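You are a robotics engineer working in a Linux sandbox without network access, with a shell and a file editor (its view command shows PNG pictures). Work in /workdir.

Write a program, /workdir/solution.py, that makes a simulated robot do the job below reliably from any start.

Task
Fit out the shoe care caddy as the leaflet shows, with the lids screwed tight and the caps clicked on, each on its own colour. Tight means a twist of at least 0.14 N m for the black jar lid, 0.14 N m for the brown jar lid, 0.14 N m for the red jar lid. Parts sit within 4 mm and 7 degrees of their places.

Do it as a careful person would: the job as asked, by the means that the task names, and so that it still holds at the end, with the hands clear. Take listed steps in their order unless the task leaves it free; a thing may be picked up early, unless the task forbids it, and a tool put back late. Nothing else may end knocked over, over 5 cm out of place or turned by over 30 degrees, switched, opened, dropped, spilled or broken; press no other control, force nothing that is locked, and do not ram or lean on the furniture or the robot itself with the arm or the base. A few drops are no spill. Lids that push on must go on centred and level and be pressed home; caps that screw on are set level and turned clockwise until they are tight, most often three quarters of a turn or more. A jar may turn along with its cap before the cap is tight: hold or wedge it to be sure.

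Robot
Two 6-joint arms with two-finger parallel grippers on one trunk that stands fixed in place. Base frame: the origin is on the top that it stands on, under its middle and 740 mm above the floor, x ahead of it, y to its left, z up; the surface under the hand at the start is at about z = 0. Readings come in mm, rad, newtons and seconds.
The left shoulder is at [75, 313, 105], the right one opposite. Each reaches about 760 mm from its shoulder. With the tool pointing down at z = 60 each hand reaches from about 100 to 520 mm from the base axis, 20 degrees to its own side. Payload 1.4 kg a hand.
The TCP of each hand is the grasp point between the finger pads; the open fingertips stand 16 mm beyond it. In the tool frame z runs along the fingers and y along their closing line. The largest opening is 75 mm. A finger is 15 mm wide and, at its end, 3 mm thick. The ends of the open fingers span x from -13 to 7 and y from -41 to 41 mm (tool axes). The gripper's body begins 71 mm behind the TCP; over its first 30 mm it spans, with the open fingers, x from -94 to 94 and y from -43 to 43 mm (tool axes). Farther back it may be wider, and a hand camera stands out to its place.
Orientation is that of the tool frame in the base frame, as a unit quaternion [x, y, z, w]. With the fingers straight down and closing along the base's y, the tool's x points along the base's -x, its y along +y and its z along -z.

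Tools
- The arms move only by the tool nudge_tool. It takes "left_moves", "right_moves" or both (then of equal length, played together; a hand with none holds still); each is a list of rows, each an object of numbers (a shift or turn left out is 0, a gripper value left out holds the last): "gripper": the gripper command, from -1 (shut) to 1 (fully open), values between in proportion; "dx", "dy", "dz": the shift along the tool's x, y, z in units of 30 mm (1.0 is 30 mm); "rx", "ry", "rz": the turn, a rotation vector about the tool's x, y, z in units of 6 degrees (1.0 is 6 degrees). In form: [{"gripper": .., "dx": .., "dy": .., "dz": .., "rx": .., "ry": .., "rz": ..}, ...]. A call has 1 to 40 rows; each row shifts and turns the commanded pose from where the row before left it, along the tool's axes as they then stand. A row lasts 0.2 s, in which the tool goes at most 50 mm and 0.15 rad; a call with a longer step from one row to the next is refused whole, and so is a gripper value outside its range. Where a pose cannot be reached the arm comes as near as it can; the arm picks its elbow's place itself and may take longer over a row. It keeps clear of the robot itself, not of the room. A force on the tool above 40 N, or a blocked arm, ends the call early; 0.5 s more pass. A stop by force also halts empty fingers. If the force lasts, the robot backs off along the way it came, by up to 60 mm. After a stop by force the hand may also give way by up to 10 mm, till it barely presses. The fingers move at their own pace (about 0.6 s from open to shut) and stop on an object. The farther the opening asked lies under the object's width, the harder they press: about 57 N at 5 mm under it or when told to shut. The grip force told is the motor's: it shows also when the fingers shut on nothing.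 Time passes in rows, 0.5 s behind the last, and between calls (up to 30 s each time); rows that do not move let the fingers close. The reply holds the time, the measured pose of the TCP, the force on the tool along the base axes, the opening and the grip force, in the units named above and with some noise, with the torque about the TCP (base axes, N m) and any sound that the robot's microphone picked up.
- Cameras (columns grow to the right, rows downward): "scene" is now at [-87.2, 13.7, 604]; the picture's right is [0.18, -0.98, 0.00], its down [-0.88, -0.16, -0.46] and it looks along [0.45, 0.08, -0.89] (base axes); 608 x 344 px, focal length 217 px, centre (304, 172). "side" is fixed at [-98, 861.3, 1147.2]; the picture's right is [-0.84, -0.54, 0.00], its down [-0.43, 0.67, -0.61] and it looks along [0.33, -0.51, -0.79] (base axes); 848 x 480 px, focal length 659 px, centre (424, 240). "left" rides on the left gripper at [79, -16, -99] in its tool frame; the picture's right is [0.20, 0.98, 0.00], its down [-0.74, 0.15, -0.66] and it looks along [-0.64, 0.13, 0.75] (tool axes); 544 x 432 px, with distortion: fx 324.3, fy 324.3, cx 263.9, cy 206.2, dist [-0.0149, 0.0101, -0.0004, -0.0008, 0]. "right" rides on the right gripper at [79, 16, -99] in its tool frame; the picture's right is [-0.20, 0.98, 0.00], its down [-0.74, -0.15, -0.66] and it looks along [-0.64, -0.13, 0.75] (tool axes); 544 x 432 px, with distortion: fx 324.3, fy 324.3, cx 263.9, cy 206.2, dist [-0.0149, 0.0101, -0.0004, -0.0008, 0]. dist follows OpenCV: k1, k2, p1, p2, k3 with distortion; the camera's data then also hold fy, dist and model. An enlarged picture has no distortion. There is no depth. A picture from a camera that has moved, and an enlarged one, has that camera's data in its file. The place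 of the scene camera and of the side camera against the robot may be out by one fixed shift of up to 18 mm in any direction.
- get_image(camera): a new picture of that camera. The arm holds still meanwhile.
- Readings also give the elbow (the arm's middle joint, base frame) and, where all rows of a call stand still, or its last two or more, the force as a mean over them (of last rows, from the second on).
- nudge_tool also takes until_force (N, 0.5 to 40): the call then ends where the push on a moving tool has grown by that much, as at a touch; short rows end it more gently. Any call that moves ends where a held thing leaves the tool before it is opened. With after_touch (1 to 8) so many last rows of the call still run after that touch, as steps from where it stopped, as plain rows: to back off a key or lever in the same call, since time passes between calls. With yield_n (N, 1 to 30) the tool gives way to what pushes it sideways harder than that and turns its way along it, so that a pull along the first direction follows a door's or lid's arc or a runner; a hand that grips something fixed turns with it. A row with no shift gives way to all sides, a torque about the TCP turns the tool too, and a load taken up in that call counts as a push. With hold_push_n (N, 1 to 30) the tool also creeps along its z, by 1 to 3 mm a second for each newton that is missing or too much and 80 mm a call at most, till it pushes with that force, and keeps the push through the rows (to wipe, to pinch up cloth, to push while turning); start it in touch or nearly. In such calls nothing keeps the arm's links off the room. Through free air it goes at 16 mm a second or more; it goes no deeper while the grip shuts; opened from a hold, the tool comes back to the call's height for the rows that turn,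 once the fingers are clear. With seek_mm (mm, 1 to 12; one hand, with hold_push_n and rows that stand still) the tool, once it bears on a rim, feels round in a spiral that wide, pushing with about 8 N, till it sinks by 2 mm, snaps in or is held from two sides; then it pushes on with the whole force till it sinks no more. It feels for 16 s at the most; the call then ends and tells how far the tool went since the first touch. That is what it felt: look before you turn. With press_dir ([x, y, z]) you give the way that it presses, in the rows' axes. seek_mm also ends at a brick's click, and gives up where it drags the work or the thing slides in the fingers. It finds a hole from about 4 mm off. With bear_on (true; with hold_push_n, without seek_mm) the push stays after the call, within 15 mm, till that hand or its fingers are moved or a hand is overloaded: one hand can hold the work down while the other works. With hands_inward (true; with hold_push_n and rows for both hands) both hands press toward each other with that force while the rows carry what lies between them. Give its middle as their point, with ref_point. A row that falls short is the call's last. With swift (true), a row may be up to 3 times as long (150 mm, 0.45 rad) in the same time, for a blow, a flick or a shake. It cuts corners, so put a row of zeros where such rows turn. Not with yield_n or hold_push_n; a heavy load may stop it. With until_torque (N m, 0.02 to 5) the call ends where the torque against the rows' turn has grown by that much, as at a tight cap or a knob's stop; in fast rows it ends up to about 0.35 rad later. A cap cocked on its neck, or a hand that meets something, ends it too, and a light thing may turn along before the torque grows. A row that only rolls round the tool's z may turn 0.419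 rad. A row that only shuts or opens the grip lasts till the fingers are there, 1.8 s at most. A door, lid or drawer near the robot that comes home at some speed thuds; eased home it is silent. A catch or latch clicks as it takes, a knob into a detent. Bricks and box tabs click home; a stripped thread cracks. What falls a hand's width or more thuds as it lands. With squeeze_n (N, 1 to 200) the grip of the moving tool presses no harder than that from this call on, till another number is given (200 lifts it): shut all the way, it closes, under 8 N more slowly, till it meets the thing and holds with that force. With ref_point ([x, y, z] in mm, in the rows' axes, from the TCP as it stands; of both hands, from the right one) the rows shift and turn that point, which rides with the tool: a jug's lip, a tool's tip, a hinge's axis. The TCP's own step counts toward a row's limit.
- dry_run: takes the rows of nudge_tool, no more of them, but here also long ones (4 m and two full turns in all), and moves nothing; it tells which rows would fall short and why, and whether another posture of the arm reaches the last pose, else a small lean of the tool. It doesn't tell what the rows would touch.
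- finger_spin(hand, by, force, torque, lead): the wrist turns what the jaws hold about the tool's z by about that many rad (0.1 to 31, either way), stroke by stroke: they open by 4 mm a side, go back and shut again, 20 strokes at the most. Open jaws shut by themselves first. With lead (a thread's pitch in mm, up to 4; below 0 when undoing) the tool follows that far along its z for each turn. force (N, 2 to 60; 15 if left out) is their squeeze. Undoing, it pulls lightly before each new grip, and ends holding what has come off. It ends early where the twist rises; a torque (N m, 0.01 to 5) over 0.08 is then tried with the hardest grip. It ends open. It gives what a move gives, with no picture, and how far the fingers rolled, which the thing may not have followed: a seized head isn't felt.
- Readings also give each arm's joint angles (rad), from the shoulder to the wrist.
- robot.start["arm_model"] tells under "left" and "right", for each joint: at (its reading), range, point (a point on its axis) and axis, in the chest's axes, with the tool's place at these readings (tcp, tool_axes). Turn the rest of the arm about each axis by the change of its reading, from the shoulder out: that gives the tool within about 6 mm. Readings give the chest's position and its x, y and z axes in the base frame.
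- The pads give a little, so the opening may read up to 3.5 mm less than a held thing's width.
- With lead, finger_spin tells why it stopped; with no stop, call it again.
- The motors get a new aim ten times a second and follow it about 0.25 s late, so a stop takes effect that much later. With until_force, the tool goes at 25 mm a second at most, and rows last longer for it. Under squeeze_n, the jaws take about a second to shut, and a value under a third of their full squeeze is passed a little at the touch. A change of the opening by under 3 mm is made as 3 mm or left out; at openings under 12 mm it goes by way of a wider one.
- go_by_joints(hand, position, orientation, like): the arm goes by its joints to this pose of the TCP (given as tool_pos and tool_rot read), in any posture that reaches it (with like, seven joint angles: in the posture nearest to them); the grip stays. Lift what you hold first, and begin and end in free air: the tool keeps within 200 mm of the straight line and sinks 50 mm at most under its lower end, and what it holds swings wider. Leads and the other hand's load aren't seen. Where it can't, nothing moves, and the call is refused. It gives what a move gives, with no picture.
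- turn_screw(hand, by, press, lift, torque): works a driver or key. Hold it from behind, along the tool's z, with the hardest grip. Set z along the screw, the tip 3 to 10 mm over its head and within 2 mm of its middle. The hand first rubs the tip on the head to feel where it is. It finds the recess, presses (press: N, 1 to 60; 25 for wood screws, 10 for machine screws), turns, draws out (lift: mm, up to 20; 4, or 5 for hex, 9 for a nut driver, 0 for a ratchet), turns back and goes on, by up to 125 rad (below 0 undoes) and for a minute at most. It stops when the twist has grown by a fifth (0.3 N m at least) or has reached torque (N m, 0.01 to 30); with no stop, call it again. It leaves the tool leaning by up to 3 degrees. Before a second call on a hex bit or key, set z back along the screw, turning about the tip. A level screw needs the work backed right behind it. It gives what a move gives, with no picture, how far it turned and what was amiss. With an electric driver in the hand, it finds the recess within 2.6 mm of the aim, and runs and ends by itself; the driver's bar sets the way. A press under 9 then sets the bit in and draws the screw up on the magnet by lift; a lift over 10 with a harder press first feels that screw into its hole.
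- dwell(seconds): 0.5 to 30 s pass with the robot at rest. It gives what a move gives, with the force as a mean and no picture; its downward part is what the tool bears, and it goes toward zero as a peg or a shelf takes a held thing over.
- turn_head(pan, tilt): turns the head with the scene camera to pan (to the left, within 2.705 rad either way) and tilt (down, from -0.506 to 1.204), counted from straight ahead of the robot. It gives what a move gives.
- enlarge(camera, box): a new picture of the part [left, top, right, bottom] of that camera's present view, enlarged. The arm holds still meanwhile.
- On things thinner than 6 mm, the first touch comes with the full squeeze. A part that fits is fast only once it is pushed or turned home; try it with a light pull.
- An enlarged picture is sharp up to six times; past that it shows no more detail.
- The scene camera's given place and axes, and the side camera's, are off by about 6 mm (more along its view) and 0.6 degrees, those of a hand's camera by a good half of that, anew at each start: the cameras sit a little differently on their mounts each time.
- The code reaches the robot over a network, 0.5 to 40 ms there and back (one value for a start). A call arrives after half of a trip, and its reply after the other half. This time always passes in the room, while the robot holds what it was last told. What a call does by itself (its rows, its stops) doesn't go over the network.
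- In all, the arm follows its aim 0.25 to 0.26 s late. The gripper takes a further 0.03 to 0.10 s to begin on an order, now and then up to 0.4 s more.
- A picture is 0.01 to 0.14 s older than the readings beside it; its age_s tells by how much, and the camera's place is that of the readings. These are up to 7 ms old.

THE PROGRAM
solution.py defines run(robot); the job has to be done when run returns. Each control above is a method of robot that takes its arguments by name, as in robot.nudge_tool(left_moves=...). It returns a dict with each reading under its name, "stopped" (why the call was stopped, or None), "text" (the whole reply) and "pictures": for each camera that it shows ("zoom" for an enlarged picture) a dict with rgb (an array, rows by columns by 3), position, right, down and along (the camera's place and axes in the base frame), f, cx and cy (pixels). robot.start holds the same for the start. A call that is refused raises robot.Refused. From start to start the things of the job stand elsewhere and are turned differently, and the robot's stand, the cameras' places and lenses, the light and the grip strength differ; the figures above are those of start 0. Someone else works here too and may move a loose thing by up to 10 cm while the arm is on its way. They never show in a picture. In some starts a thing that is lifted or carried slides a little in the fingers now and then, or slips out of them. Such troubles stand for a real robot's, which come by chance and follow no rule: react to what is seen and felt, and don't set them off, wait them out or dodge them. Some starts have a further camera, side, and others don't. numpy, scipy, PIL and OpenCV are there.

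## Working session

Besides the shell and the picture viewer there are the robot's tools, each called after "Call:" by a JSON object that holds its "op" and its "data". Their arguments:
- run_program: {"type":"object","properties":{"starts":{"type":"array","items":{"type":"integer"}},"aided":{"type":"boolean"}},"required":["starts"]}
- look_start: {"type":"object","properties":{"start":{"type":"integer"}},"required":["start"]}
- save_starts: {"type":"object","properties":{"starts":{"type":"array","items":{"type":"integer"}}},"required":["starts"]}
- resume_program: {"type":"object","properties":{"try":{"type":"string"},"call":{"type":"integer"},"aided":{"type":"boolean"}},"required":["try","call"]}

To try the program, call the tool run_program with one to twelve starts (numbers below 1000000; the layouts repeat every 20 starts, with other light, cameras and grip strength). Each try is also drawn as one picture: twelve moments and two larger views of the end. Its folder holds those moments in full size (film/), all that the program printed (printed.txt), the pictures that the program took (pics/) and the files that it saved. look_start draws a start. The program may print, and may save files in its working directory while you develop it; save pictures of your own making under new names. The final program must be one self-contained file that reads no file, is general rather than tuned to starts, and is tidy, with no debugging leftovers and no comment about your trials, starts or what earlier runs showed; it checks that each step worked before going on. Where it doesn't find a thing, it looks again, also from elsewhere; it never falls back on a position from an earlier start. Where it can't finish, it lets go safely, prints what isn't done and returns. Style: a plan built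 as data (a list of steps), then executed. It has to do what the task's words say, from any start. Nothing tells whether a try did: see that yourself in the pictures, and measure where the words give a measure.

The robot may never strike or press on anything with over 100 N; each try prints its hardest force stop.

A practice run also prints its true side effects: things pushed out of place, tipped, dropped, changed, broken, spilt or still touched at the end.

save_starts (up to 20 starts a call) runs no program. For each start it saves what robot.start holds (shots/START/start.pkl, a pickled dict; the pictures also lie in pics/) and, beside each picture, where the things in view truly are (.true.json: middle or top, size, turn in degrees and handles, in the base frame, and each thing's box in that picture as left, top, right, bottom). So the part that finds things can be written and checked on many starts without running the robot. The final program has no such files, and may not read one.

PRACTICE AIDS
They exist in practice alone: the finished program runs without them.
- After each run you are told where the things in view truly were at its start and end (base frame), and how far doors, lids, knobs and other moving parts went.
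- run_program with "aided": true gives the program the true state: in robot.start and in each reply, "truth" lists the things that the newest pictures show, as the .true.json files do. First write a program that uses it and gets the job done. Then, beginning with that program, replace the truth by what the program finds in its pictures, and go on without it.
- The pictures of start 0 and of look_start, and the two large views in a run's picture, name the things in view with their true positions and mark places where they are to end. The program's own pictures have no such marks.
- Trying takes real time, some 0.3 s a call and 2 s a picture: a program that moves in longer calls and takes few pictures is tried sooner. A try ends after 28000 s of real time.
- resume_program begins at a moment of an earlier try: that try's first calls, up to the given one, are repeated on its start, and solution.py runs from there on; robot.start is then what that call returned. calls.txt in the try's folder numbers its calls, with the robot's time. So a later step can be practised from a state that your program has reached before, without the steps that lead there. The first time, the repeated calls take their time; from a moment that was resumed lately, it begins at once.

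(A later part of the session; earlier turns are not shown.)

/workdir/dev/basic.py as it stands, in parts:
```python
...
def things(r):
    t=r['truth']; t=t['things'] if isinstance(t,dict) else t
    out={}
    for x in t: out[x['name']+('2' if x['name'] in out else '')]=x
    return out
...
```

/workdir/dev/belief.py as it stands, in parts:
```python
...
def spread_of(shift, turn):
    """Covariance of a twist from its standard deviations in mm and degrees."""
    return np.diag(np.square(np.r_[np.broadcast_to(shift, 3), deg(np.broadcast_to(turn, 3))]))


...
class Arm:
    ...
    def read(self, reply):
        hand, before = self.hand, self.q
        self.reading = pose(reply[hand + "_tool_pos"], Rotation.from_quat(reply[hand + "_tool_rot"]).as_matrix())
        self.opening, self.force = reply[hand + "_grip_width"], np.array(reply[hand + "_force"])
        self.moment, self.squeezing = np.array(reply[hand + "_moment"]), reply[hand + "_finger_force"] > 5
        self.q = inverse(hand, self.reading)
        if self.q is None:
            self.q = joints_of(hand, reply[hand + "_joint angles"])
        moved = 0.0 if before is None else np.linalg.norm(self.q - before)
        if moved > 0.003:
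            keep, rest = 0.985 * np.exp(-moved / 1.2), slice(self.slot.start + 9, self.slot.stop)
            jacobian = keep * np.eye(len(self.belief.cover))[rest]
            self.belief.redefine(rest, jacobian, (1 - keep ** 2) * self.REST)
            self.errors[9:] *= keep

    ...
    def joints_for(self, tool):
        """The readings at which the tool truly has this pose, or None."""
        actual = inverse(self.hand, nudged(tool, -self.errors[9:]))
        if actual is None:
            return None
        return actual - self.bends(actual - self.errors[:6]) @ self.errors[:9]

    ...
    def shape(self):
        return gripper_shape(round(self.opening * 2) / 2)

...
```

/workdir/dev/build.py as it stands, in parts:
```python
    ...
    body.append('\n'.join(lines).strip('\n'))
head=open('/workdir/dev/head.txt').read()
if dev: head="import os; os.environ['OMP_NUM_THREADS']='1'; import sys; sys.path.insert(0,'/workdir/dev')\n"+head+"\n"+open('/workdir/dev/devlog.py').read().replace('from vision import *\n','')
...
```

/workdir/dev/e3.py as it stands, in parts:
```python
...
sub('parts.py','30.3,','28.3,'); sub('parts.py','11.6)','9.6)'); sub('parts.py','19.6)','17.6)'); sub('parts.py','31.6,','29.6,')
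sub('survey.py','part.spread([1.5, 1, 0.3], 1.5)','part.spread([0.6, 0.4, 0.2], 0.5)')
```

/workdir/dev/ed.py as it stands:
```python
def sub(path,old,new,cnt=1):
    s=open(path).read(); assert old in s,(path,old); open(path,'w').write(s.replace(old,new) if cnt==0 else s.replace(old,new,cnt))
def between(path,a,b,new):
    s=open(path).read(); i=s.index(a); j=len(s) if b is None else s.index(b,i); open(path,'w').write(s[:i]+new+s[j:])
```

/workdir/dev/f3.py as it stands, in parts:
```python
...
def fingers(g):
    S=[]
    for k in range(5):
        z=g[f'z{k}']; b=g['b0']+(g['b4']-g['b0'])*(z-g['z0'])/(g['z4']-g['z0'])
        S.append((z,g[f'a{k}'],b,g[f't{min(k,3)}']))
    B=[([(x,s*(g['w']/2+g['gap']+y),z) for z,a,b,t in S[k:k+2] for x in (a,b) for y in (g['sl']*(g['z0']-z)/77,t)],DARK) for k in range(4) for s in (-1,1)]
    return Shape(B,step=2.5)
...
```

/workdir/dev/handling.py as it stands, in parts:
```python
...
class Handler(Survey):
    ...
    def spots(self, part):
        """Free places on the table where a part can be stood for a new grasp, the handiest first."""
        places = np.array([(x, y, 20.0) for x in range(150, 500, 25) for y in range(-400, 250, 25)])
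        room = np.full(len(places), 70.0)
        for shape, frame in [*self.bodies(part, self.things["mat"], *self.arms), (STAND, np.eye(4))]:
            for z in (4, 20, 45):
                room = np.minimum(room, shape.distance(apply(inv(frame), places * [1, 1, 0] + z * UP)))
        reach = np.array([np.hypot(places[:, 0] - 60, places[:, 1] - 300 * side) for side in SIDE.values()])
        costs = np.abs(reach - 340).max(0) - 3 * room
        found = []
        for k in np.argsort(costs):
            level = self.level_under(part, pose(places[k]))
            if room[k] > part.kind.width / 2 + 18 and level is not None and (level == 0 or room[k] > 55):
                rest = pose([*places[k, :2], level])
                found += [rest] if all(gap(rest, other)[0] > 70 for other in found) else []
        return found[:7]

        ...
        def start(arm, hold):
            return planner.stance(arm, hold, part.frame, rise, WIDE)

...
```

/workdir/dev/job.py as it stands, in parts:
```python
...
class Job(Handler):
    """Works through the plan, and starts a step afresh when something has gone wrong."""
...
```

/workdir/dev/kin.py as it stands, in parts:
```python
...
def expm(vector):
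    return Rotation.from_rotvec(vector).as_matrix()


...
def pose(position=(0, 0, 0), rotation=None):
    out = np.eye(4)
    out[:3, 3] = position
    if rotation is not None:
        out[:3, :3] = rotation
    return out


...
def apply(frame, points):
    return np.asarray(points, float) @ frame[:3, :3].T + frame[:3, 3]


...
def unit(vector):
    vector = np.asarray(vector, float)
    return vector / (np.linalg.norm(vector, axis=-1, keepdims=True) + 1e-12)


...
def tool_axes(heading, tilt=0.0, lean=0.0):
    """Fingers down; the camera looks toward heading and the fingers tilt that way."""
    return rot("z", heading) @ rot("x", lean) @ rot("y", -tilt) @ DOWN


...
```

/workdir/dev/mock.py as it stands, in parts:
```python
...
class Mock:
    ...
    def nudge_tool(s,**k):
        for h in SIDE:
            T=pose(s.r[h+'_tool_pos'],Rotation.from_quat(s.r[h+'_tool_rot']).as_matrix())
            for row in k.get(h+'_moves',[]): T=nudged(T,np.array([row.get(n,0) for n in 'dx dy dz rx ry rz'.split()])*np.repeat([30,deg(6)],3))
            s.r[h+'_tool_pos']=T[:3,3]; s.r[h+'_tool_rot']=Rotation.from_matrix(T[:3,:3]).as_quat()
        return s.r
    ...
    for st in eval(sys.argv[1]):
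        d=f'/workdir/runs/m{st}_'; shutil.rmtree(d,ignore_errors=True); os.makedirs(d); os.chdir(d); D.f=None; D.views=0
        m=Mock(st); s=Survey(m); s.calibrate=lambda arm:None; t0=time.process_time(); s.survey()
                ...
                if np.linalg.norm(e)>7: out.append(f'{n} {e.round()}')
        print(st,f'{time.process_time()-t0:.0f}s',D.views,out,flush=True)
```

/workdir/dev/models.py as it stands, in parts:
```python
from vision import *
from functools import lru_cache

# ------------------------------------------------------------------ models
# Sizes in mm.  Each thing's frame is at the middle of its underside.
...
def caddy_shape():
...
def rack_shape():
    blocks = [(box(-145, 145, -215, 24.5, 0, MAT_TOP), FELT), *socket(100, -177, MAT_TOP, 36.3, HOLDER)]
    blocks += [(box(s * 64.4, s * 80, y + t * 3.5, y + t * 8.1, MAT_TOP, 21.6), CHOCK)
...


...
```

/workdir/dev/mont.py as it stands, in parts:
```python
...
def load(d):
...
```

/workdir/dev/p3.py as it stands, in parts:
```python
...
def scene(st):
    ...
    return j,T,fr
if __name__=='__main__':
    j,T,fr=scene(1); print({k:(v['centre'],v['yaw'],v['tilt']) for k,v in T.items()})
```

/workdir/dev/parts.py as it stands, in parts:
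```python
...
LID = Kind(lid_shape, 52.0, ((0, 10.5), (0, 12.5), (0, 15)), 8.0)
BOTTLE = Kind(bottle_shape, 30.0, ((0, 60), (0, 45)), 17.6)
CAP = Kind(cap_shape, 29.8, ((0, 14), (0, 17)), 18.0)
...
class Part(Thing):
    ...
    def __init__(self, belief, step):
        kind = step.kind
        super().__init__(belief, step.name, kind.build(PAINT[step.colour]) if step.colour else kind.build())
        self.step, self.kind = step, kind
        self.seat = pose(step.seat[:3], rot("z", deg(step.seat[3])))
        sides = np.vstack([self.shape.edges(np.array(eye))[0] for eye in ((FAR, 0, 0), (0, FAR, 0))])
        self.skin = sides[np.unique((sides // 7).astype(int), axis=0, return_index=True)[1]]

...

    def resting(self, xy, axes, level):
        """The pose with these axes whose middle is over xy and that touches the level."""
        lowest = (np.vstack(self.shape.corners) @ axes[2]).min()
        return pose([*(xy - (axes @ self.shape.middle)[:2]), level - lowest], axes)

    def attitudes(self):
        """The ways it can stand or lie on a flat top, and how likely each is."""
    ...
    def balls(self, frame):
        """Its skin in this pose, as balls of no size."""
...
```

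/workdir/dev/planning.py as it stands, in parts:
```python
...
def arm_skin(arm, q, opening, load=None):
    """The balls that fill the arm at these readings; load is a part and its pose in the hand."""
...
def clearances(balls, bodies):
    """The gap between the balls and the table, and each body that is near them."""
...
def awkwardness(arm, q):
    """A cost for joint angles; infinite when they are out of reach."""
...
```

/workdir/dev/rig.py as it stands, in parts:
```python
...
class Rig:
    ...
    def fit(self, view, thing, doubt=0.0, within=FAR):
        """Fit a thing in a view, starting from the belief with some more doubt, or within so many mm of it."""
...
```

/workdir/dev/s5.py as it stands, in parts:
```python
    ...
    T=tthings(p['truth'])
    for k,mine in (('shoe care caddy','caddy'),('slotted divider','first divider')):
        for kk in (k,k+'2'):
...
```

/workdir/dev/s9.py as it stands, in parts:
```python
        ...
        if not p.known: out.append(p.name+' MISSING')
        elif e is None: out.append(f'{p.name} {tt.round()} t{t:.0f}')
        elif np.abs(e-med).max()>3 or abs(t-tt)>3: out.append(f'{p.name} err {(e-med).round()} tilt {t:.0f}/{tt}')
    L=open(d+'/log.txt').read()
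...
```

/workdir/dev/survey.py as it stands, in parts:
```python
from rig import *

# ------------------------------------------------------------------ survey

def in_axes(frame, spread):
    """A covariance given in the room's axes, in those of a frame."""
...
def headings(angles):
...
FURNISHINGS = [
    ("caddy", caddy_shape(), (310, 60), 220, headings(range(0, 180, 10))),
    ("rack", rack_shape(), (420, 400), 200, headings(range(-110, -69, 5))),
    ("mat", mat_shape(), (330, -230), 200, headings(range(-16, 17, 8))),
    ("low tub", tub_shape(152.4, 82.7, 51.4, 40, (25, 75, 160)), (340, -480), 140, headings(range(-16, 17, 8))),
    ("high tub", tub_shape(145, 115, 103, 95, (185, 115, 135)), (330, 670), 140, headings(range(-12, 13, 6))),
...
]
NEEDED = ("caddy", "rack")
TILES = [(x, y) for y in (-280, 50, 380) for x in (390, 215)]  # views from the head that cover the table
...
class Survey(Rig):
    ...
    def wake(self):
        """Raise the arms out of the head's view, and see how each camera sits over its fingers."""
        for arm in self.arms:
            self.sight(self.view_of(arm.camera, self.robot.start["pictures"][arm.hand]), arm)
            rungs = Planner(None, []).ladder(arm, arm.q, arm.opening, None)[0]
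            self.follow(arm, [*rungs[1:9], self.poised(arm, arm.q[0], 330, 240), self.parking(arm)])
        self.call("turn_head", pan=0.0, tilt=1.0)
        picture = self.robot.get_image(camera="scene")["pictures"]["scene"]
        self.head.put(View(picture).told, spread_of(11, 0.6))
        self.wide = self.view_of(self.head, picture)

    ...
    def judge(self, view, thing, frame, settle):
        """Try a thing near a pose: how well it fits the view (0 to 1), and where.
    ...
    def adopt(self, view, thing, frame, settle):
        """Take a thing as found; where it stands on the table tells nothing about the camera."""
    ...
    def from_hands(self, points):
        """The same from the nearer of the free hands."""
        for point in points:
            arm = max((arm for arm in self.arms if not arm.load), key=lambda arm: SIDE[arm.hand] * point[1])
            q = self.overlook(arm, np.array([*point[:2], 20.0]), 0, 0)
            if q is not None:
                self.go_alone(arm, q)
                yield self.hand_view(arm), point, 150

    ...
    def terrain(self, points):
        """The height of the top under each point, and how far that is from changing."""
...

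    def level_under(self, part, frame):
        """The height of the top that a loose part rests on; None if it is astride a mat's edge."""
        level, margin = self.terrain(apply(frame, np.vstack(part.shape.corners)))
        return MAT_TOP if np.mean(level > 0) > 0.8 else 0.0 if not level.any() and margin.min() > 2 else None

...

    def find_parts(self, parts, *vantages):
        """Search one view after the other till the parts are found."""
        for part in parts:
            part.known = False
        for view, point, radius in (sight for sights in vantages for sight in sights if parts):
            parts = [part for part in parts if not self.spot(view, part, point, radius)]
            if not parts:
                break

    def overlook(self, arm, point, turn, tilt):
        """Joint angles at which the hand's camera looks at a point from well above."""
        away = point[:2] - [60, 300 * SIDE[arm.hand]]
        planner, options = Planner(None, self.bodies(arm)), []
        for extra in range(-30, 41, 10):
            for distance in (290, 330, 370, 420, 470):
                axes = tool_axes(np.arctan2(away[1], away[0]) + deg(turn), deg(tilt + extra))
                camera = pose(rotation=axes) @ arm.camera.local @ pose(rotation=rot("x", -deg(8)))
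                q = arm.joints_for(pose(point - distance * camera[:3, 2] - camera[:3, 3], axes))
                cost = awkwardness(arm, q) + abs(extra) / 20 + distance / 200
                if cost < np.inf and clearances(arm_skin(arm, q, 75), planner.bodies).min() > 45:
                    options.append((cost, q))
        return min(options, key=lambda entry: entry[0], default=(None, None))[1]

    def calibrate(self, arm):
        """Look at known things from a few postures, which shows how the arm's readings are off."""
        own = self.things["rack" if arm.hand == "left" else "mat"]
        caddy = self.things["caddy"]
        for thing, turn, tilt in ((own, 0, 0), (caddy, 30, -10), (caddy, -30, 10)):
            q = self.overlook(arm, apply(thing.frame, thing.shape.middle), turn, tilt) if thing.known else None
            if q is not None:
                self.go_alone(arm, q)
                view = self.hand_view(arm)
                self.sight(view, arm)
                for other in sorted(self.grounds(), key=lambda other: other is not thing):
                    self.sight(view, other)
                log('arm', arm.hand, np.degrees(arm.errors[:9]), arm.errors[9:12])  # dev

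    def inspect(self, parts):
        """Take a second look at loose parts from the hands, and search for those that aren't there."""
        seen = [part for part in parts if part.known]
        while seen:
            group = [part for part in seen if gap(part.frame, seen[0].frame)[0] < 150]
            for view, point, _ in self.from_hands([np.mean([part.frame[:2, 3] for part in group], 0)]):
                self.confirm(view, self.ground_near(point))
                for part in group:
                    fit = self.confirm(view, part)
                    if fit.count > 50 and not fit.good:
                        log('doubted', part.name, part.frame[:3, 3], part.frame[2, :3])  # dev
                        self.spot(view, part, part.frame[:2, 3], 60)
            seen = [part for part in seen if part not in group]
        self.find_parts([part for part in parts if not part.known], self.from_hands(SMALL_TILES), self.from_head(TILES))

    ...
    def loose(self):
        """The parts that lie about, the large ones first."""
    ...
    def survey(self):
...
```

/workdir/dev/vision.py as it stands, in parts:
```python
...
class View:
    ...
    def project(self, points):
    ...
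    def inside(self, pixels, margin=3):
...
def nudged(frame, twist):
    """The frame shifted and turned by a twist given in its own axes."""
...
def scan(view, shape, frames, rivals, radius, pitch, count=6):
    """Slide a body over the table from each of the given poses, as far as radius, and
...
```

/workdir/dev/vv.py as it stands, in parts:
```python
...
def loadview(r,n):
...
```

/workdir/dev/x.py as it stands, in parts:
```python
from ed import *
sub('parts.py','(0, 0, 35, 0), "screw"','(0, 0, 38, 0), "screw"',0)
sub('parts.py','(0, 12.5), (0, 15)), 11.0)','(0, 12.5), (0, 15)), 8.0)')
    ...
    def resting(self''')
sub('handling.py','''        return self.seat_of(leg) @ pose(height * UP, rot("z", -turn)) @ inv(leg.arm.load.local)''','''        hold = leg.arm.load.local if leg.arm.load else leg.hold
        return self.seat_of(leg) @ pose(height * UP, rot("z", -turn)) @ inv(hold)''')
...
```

View /workdir/pics/m.png

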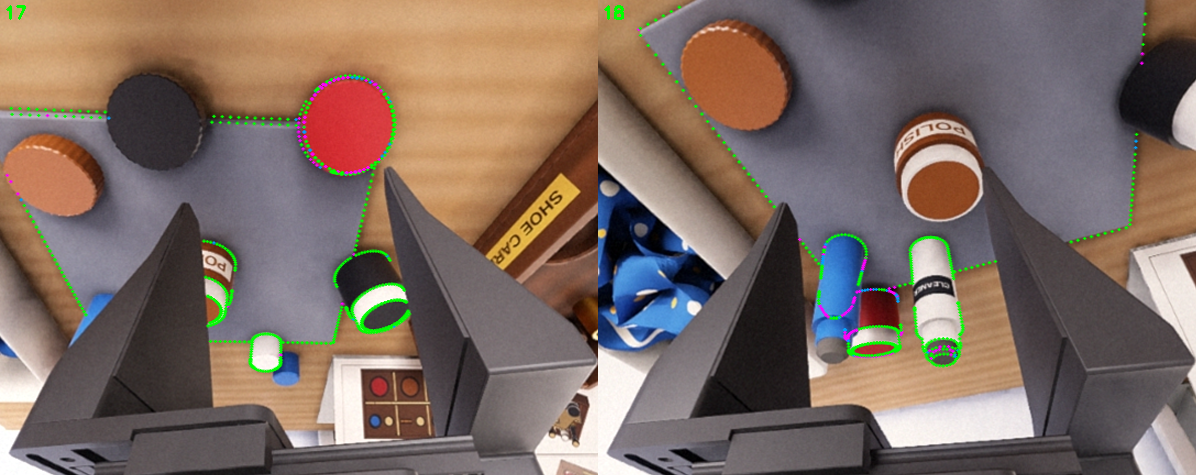

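```bash
cd /workdir/dev; cat > e9.py <<'EOF'
from ed import *
between('survey.py','    def level_under','    def find_parts','''    def rests(self, part, frame):
        """The poses near this one in which a loose part can rest: flat, or tipped over a mat's edge."""
        axes = min((a for attitude, _ in part.attitudes() for a in attitude), key=lambda a: -a[2] @ frame[2, :3])
        if part.kind.round and abs(axes[2, 2]) < 0.5:
            flat = rot("z", np.arctan2(frame[0, 2], -frame[1, 2])) @ rot("x", np.pi / 2)
        else:
            sine = np.cross(frame[:3, :3] @ axes[2], UP)
            flat = expm(unit(sine) * np.arcsin(np.linalg.norm(sine))) @ frame[:3, :3]
        middle = apply(frame, part.shape.middle) * [1, 1, 0]
        points = (np.vstack([part.shape.points, part.skin]) - part.shape.middle) @ flat.T
        heights = (self.terrain(middle + points)[0] - TIPPINGS[:, 2] @ points.T).max(1)
        found = []
        for off_centre in ((0, 0), (5, 0), (-5, 0), (0, 5), (0, -5)):
            k = np.argmin(heights + TIPPINGS[:, 2, :2] @ off_centre + 6 * np.arccos(TIPPINGS[:, 2, 2]) * (part.kind is not LID))
            rest = pose(middle + heights[k] * UP, TIPPINGS[k] @ flat) @ pose(-part.shape.middle)
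            found += [rest] if all(part.tilt_between(rest, other) > deg(6) for other in found) else []
        return found

    def settled(self, part, frame):
        """The nearest pose in which a part can rest, and how unsure that is."""
        rest = min(self.rests(part, frame), key=lambda rest: part.tilt_between(rest, frame))
        level = self.terrain(apply(rest, part.skin))[0]
        flat = np.ptp(level) == 0 or np.abs(rest[2, :3]).max() > 0.9999
        room = spread_of([5, 5, 0.3], [0.1, 0.1, 8]) if flat else spread_of([5, 5, 1], [2.5, 2.5, 8])
        keep = np.diag([1, 1, 1, 1, 1, 0.01 if part.kind.round else 1])
        return rest, keep @ in_axes(rest, room) @ keep + spread_of(0.01, 0.001)

    def spot(self, view, part, middle, radius):
        """Search a view for a loose part around a point; True if it is there."""
        part.known, view.frame = False, view.camera.frame
        guesses, rivals = [], self.bodies()
        for attitude, chance in part.attitudes():
            frames = [part.resting(np.array(middle[:2]), axes, MAT_TOP / 2) for axes in attitude]
            free = [frame for frame in scan(view, part.shape, frames, rivals, radius, 4, 20)
                    if view.inside(view.project(apply(frame, part.skin))).all()
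                    and clearances(part.balls(frame), rivals).min() > -7]
            for rest in [rest for frame in free[:3] for rest in self.rests(part, frame)]:
                score, frame = self.judge(view, part, rest, self.settled)
                log('   spot', part.name, f'{score:.2f}', frame[:3, 3], frame[2, :3])  # dev
                guesses.append((score * chance, frame))
            if any(score > (0.8 if part.kind in (BOTTLE, CAP) else 0.5) for score, _ in guesses):
                break
        guesses.sort(key=lambda guess: -guess[0])
        if guesses and guesses[0][0] > 0.36:
            self.adopt(view, part, guesses[0][1], self.settled)
            part.guesses = []
            for score, frame in guesses:
                guess = inv(part.frame) @ frame
                if score > 0.6 * guesses[0][0] and all(part.differs(guess, other) for _, other in part.guesses):
                    part.guesses.append((score, guess))
        return part.known

    def second_opinion(self, view, part):
        """Choose among the guesses at a part's pose by another view; False if that shows none of them."""
        if self.fit(view, part).count < 40:
            return True
        trials = [(score, *self.judge(view, part, frame, self.settled))
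                  for score, frame in [(score, part.frame @ guess) for score, guess in part.guesses]]
        log('   opinion', part.name, [(round(a, 2), round(b, 2), f[2, :3]) for a, b, f in trials])  # dev
        _, score, frame = max(trials, key=lambda trial: trial[0] + trial[1])
        if score > 0.25:
            self.adopt(view, part, frame, self.settled)
            part.guesses = [(score, np.eye(4))]
        return part.known

''')
between('survey.py','                for part in group:\n                    fit = self.confirm','            seen = [part for part in seen if','''                for part in group:
                    if not self.second_opinion(view, part):
                        log('doubted', part.name, part.frame[:3, 3], part.frame[2, :3])  # dev
                        self.spot(view, part, part.frame[:2, 3], 60)
''')
sub('survey.py','''NEEDED = (''','''TIPPINGS = np.array([expm(deg(angle) * turn[0]) for angle in range(0, 21, 2) for turn in headings(range(0, 360, 15))])
NEEDED = (''')
sub('survey.py','''    ("caddy", caddy_shape(), (310, 60), 220, headings(range(0, 180, 10))),
    ("rack", rack_shape(), (420, 400), 200, headings(range(-110, -69, 5))),
''','''    ("rack", rack_shape(), (420, 400), 200, headings(range(-110, -69, 5))),
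    ("caddy", caddy_shape(), (310, 60), 220, headings(range(0, 180, 10))),
''')
sub('parts.py','''        self.step, self.kind = step, kind
''','''        self.step, self.kind = step, kind
        self.guesses = [(0.0, np.eye(4))]  # poses from its own that a view left open, with their scores
''')
sub('parts.py','''    def resting(self''','''    def tilt_between(self, a, b):
        """The angle between two of its poses, but for a round part's turn about its own axis."""
        return np.arccos(np.clip(a[:3, 2] @ b[:3, 2], -1, 1)) if self.kind.round else gap(a, b)[1]

    def differs(self, a, b):
        return gap(a, b)[0] > 10 or self.tilt_between(a, b) > deg(6)

    def resting(self''')
sub('handling.py','''            level = self.level_under(part, pose(places[k]))
            if room[k] > part.kind.width / 2 + 18 and level is not None and (level == 0 or room[k] > 55):
                rest = pose([*places[k, :2], level])
''','''            if room[k] > part.kind.width / 2 + (30 if level[k] else 18) and margin[k] > part.kind.width / 2 + 3:
                rest = pose([*places[k, :2], level[k]])
''')
sub('handling.py','''        found = []
        for k in np.argsort(costs):''','''        found, (level, margin) = [], self.terrain(places)
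        for k in np.argsort(costs):''')
between('survey.py','    def overlook','    def calibrate','''    def overlook(self, arm, point, turn, tilt):
        """Joint angles at which the hand's camera looks at a point from well above, best past the fingers."""
        away, options = point[:2] - [60, 300 * SIDE[arm.hand]], []
        for swerve, extra, aside, distance in product((0, -0.5), range(-30, 41, 10), (12, 2, -8), range(290, 480, 45)):
            axes = tool_axes(np.arctan2(away[1], away[0]) + deg(turn) * (1 + swerve), deg(tilt + extra))
            camera = pose(rotation=axes) @ arm.camera.local @ pose(rotation=rot("x", deg(aside)))
            q = arm.joints_for(pose(point - distance * camera[:3, 2] - camera[:3, 3], axes))
            options.append((awkwardness(arm, q) - swerve + abs(extra) / 20 - aside / 12 + distance / 200, q))
        bodies = [*self.bodies(arm), (STAND, np.eye(4))]
        return next((q for cost, q in sorted(options, key=lambda entry: entry[0])
                     if cost < np.inf and clearances(arm_skin(arm, q, 75), bodies).min() > 45), None)

''')
sub('survey.py','''            q = self.overlook(arm, np.array([*point[:2], 20.0]), 0, 0)''','''            q = self.overlook(arm, np.array([*point[:2], 20.0]), -35 * SIDE[arm.hand], 0)''')
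sub('survey.py','from rig import *\n','from rig import *\nfrom itertools import product\n')
sub('head.txt','from functools import lru_cache\n','from functools import lru_cache\nfrom itertools import product\n')
EOF
python e9.py; cat > mock2.py <<'EOF'
"""replay the head part of the survey from logged views"""
from vv import *
from job import *
from p3 import scene
class Mock:
    Refused=KeyError
    def __init__(s,run,st):
        s.start=pickle.load(open(f'/workdir/shots/{st%20}/start.pkl','rb')); s.r=dict(s.start); s.L=[]
        for n in range(3,12):
            p=loadview(run,n)[1]
            if p['rgb'].shape[1]==608: s.L.append(p)
    def nudge_tool(s,**k):
        for h in SIDE:
            T=pose(s.r[h+'_tool_pos'],Rotation.from_quat(s.r[h+'_tool_rot']).as_matrix())
            for row in k.get(h+'_moves',[]): T=nudged(T,np.array([row.get(n,0) for n in 'dx dy dz rx ry rz'.split()])*np.repeat([30,deg(6)],3))
            s.r[h+'_tool_pos']=T[:3,3]; s.r[h+'_tool_rot']=Rotation.from_matrix(T[:3,:3]).as_quat()
        return s.r
    def turn_head(s,**k): return s.r
    def get_image(s,camera): return {'pictures':{'scene':s.L[0]}}
    def enlarge(s,camera,box):
        w=s.L[0]; z=608/(box[2]-box[0]); f=w['f']*z; cx=(w['cx']-box[0])*z; cy=(w['cy']-box[1])*z
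        def warp(p):
            k=p['f']/f; M=np.array([[k,0,p['cx']-0.5-k*(cx-0.5)],[0,k,p['cy']-0.5-k*(cy-0.5)]])
            fl=cv2.INTER_CUBIC|cv2.WARP_INVERSE_MAP
            return cv2.warpAffine(p['rgb'],M,(608,344),flags=fl),cv2.warpAffine(np.ones((344,608),np.uint8),M,(608,344),flags=cv2.INTER_NEAREST|cv2.WARP_INVERSE_MAP)>0
        out=warp(w)[0].astype(np.float32)
        for im,m in sorted((warp(p) for p in s.L[1:]),key=lambda e:e[1].sum()):
            m=cv2.erode(m.astype(np.uint8),np.ones((3,3)))>0
            if m.sum()>100: out[m]=im[m]*(np.median(out[m],0)/np.median(im[m],0))
        return {'pictures':{'zoom':{**w,'rgb':out.clip(0,255).astype(np.uint8),'f':f,'cx':cx,'cy':cy}}}
def report(j,st):
    _,T,fr=scene(st%20); E=[]
    for p in [j.things['caddy']]+j.loose():
        k=[n for n in T if n.startswith(p.name.split()[0]) and n.endswith(p.name.split()[-1])] if p.name!='caddy' else ['shoe care caddy']
        m=apply(p.frame,p.shape.middle); tilt=np.degrees(np.arccos(min(p.frame[2,2],1)))
        E.append((p,m-T[k[0]]['centre'],tilt,T[k[0]]['tilt']) if k else (p,None,tilt,m))
    med=np.median([e[1] for e in E if e[1] is not None],0)*[1,1,0]; out=[]
    for p,e,t,tt in E:
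        if not p.known: out.append(p.name+' MISSING')
        elif e is None: out.append(f'{p.name} {tt.round()} t{t:.0f}')
        elif np.abs(e-med).max()>6 or abs(t-tt)>4: out.append(f'{p.name} err {(e-med).round()} tilt {t:.0f}/{tt}')
    return re.sub(r' +',' ',f'{st} {out}')
import re,shutil
if __name__=='__main__':
    for st in eval(sys.argv[2]):
        d=f'/workdir/runs/m{st}_'; shutil.rmtree(d,ignore_errors=True); os.makedirs(d); os.chdir(d); D.f=None; D.views=0; D.on=True
        s=Job(Mock(f'{sys.argv[1]}_start{st}',st)); s.calibrate=lambda arm:None; s.inspect=lambda p:None; t0=time.process_time(); s.survey()
        L=open('log.txt').read()
        print(report(s,st),f'{time.process_time()-t0:.0f}s',re.findall(r'furnishing caddy \[(.*)',L.replace('np.float64',''))[0].count('('),[m for m in re.findall(r'caddy: share (\S+)',L)][-1],{p.name:len(p.guesses) for p in s.loose() if len(p.guesses)>1},flush=True)
EOF
export OMP_NUM_THREADS=1; (python mock2.py 036 "[0,4,9,13]" > /tmp/a.txt 2>&1 &  python mock2.py 036 "[14,15,17,18]" > /tmp/b.txt 2>&1; wait); cat /tmp/a.txt /tmp/b.txt
```

```text
0 ['white cap [ 475. -148. 20.] t0', 'blue cap [ 423. -116. 20.] t0'] 38s 12 0.79 {'white cap': 4, 'blue cap': 4}
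4 ['white cap [ 499. -112. 12.] t0', 'blue cap [ 467. -186. 20.] t0'] 39s 12 0.86 {'brown lid': 3, 'red lid': 2, 'white cap': 4, 'blue cap': 2}
9 ['white cap [ 539. -161. 15.] t90', 'blue cap [ 426. -192. 20.] t0'] 40s 12 0.87 {'blue bottle': 4, 'white cap': 4, 'blue cap': 3}
13 ['blue bottle err [ 25. -21. -32.] tilt 90/0', 'white cap [ 484. -249. 18.] t18', 'blue cap [ 529. -225. 12.] t0'] 38s 12 0.84 {'red jar': 2, 'blue bottle': 3, 'black lid': 2, 'red lid': 2, 'white cap': 5, 'blue cap': 4}
14 ['white cap [ 507. -200. 12.] t0', 'blue cap [447. -79. 12.] t0'] 39s 12 0.84 {'white bottle': 3, 'blue bottle': 2, 'blue cap': 3}
15 ['white cap [ 502. -299. 12.] t0', 'blue cap [466. -56. 12.] t0'] 39s 12 0.72 {'blue bottle': 3, 'black lid': 2, 'white cap': 5, 'blue cap': 3}
17 ['white cap [ 536. -143. 12.] t0', 'blue cap [462. -93. 20.] t0'] 37s 12 0.85 {'white bottle': 2, 'blue bottle': 2}
18 ['white cap [480. -41. 15.] t90', 'blue cap [ 384. -106. 20.] t0'] 36s 12 0.86 {'white cap': 2, 'blue cap': 3}
```

```bash
cd /workdir/dev; grep -E 'spot (white cap|blue bottle)' ../runs/m18_/log.txt | head -22 | sed -E 's/ +/ /g' | grep cap; grep -E 'spot (blue bottle)' ../runs/m13_/log.txt | sed -E 's/ +/ /g';  W=150 ./lg 036_start18 | grep -E 'white cap' | tail -12; python vv.py 036_start18 "[-10,-11,-17,-18]" 2 1.0
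```

```text
 spot white cap 0.24 [481.55 -39.37 0.05] [ 0. -0. 1.]
 spot white cap 0.13 [524.5 -41.71 -0.04] [-0. -0. 1.]
 spot white cap 0.07 [ 287.5 -511.09 0.06] [-0. -0. 1.]
 spot white cap 0.31 [476.42 -26.35 14.93] [ 0. 1. -0.]
 spot white cap 0.31 [476. -26.34 14.9 ] [-0. 1. -0.]
 spot white cap 0.48 [479.5 -53.75 14.9 ] [-0. 1. 0.]
 spot white cap 0.30 [486.34 -39.83 24.63] [ 0. 0. -1.]
 spot white cap 0.08 [ 297.34 -509.94 25.01] [-0. 0. -1.]
 spot white cap 0.10 [598.33 -32.32 24.74] [ 0. 0. -1.]
 spot blue bottle 0.47 [ 418.06 -388.57 8.08] [-0. 0. 1.]
 spot blue bottle 0.04 [ 449.84 -195.36 7.69] [0. 0. 1.]
 spot blue bottle 0.06 [ 451. -204.24 9.78] [-0.33 0.01 0.94]
 spot blue bottle 0.46 [ 417.61 -388.15 8.53] [-0. -0. 1.]
 spot blue bottle 0.52 [ 405.83 -379.34 23.07] [0. 1. 0.]
 spot blue bottle 0.50 [ 405.85 -379.35 23.06] [0. 1. 0.]
 spot blue bottle 0.43 [ 465.73 -423.08 23.06] [-0. 1. 0.]
 spot blue bottle 0.32 [ 409.37 -382.68 101.98] [ 0. -0. -1.]
 spot blue bottle 0.33 [ 401.76 -376.59 101.9 ] [ 0. -0. -1.]
 spot blue bottle 0.09 [ 450.28 -192.91 101.82] [-0. -0. -1.]
 spot white cap 0.41 [413.12 34.35 14.95] [0. 1. 0.]
 fit v12 white cap: share 1.00 n 47 blur 3.7 d [-1.38 -0.84 -0.06] [-0. -0. -0.01] chi 0.4
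 fit v12 white cap: share 1.00 n 47 blur 3.7 d [-0.03 -0. -0.09] [-0. -0. -0.] chi 0.1
 spot white cap 0.79 [408.59 22.83 24.69] [-0. 0. -1.]
 fit v12 white cap: share 0.32 n 37 blur 3.7 d [-12.18 -11.43 0.04] [0. -0.01 -0.3] chi 3.6
 fit v12 white cap: share 0.31 n 36 blur 3.8 d [-0.62 0.23 0.01] [-0. -0. -0.] chi 0.1
 spot white cap 0.15 [401.2 321.19 24.59] [-0. 0. -1.]
 fit v12 white cap: share 1.00 n 11 blur 3.0 d [6.42 2.39 -0.11] [-0. 0.01 0.07] chi 1.5
 spot white cap 0.12 [484.42 115.61 24.71] [0. 0. -1.]
 fit v12 white cap: share 1.00 n 60 blur 3.6 d [0. 0. 0.09] [-0. 0. 0.] chi 0.1
 fit v18 white cap: share 0.77 n 70 blur 0.4 d [-0.44 0.38 1.11] [0.19 -0.1 0.16] chi 2.3
thing white cap True [410.49 18.78 0.28] [0. 0. 1.]
```

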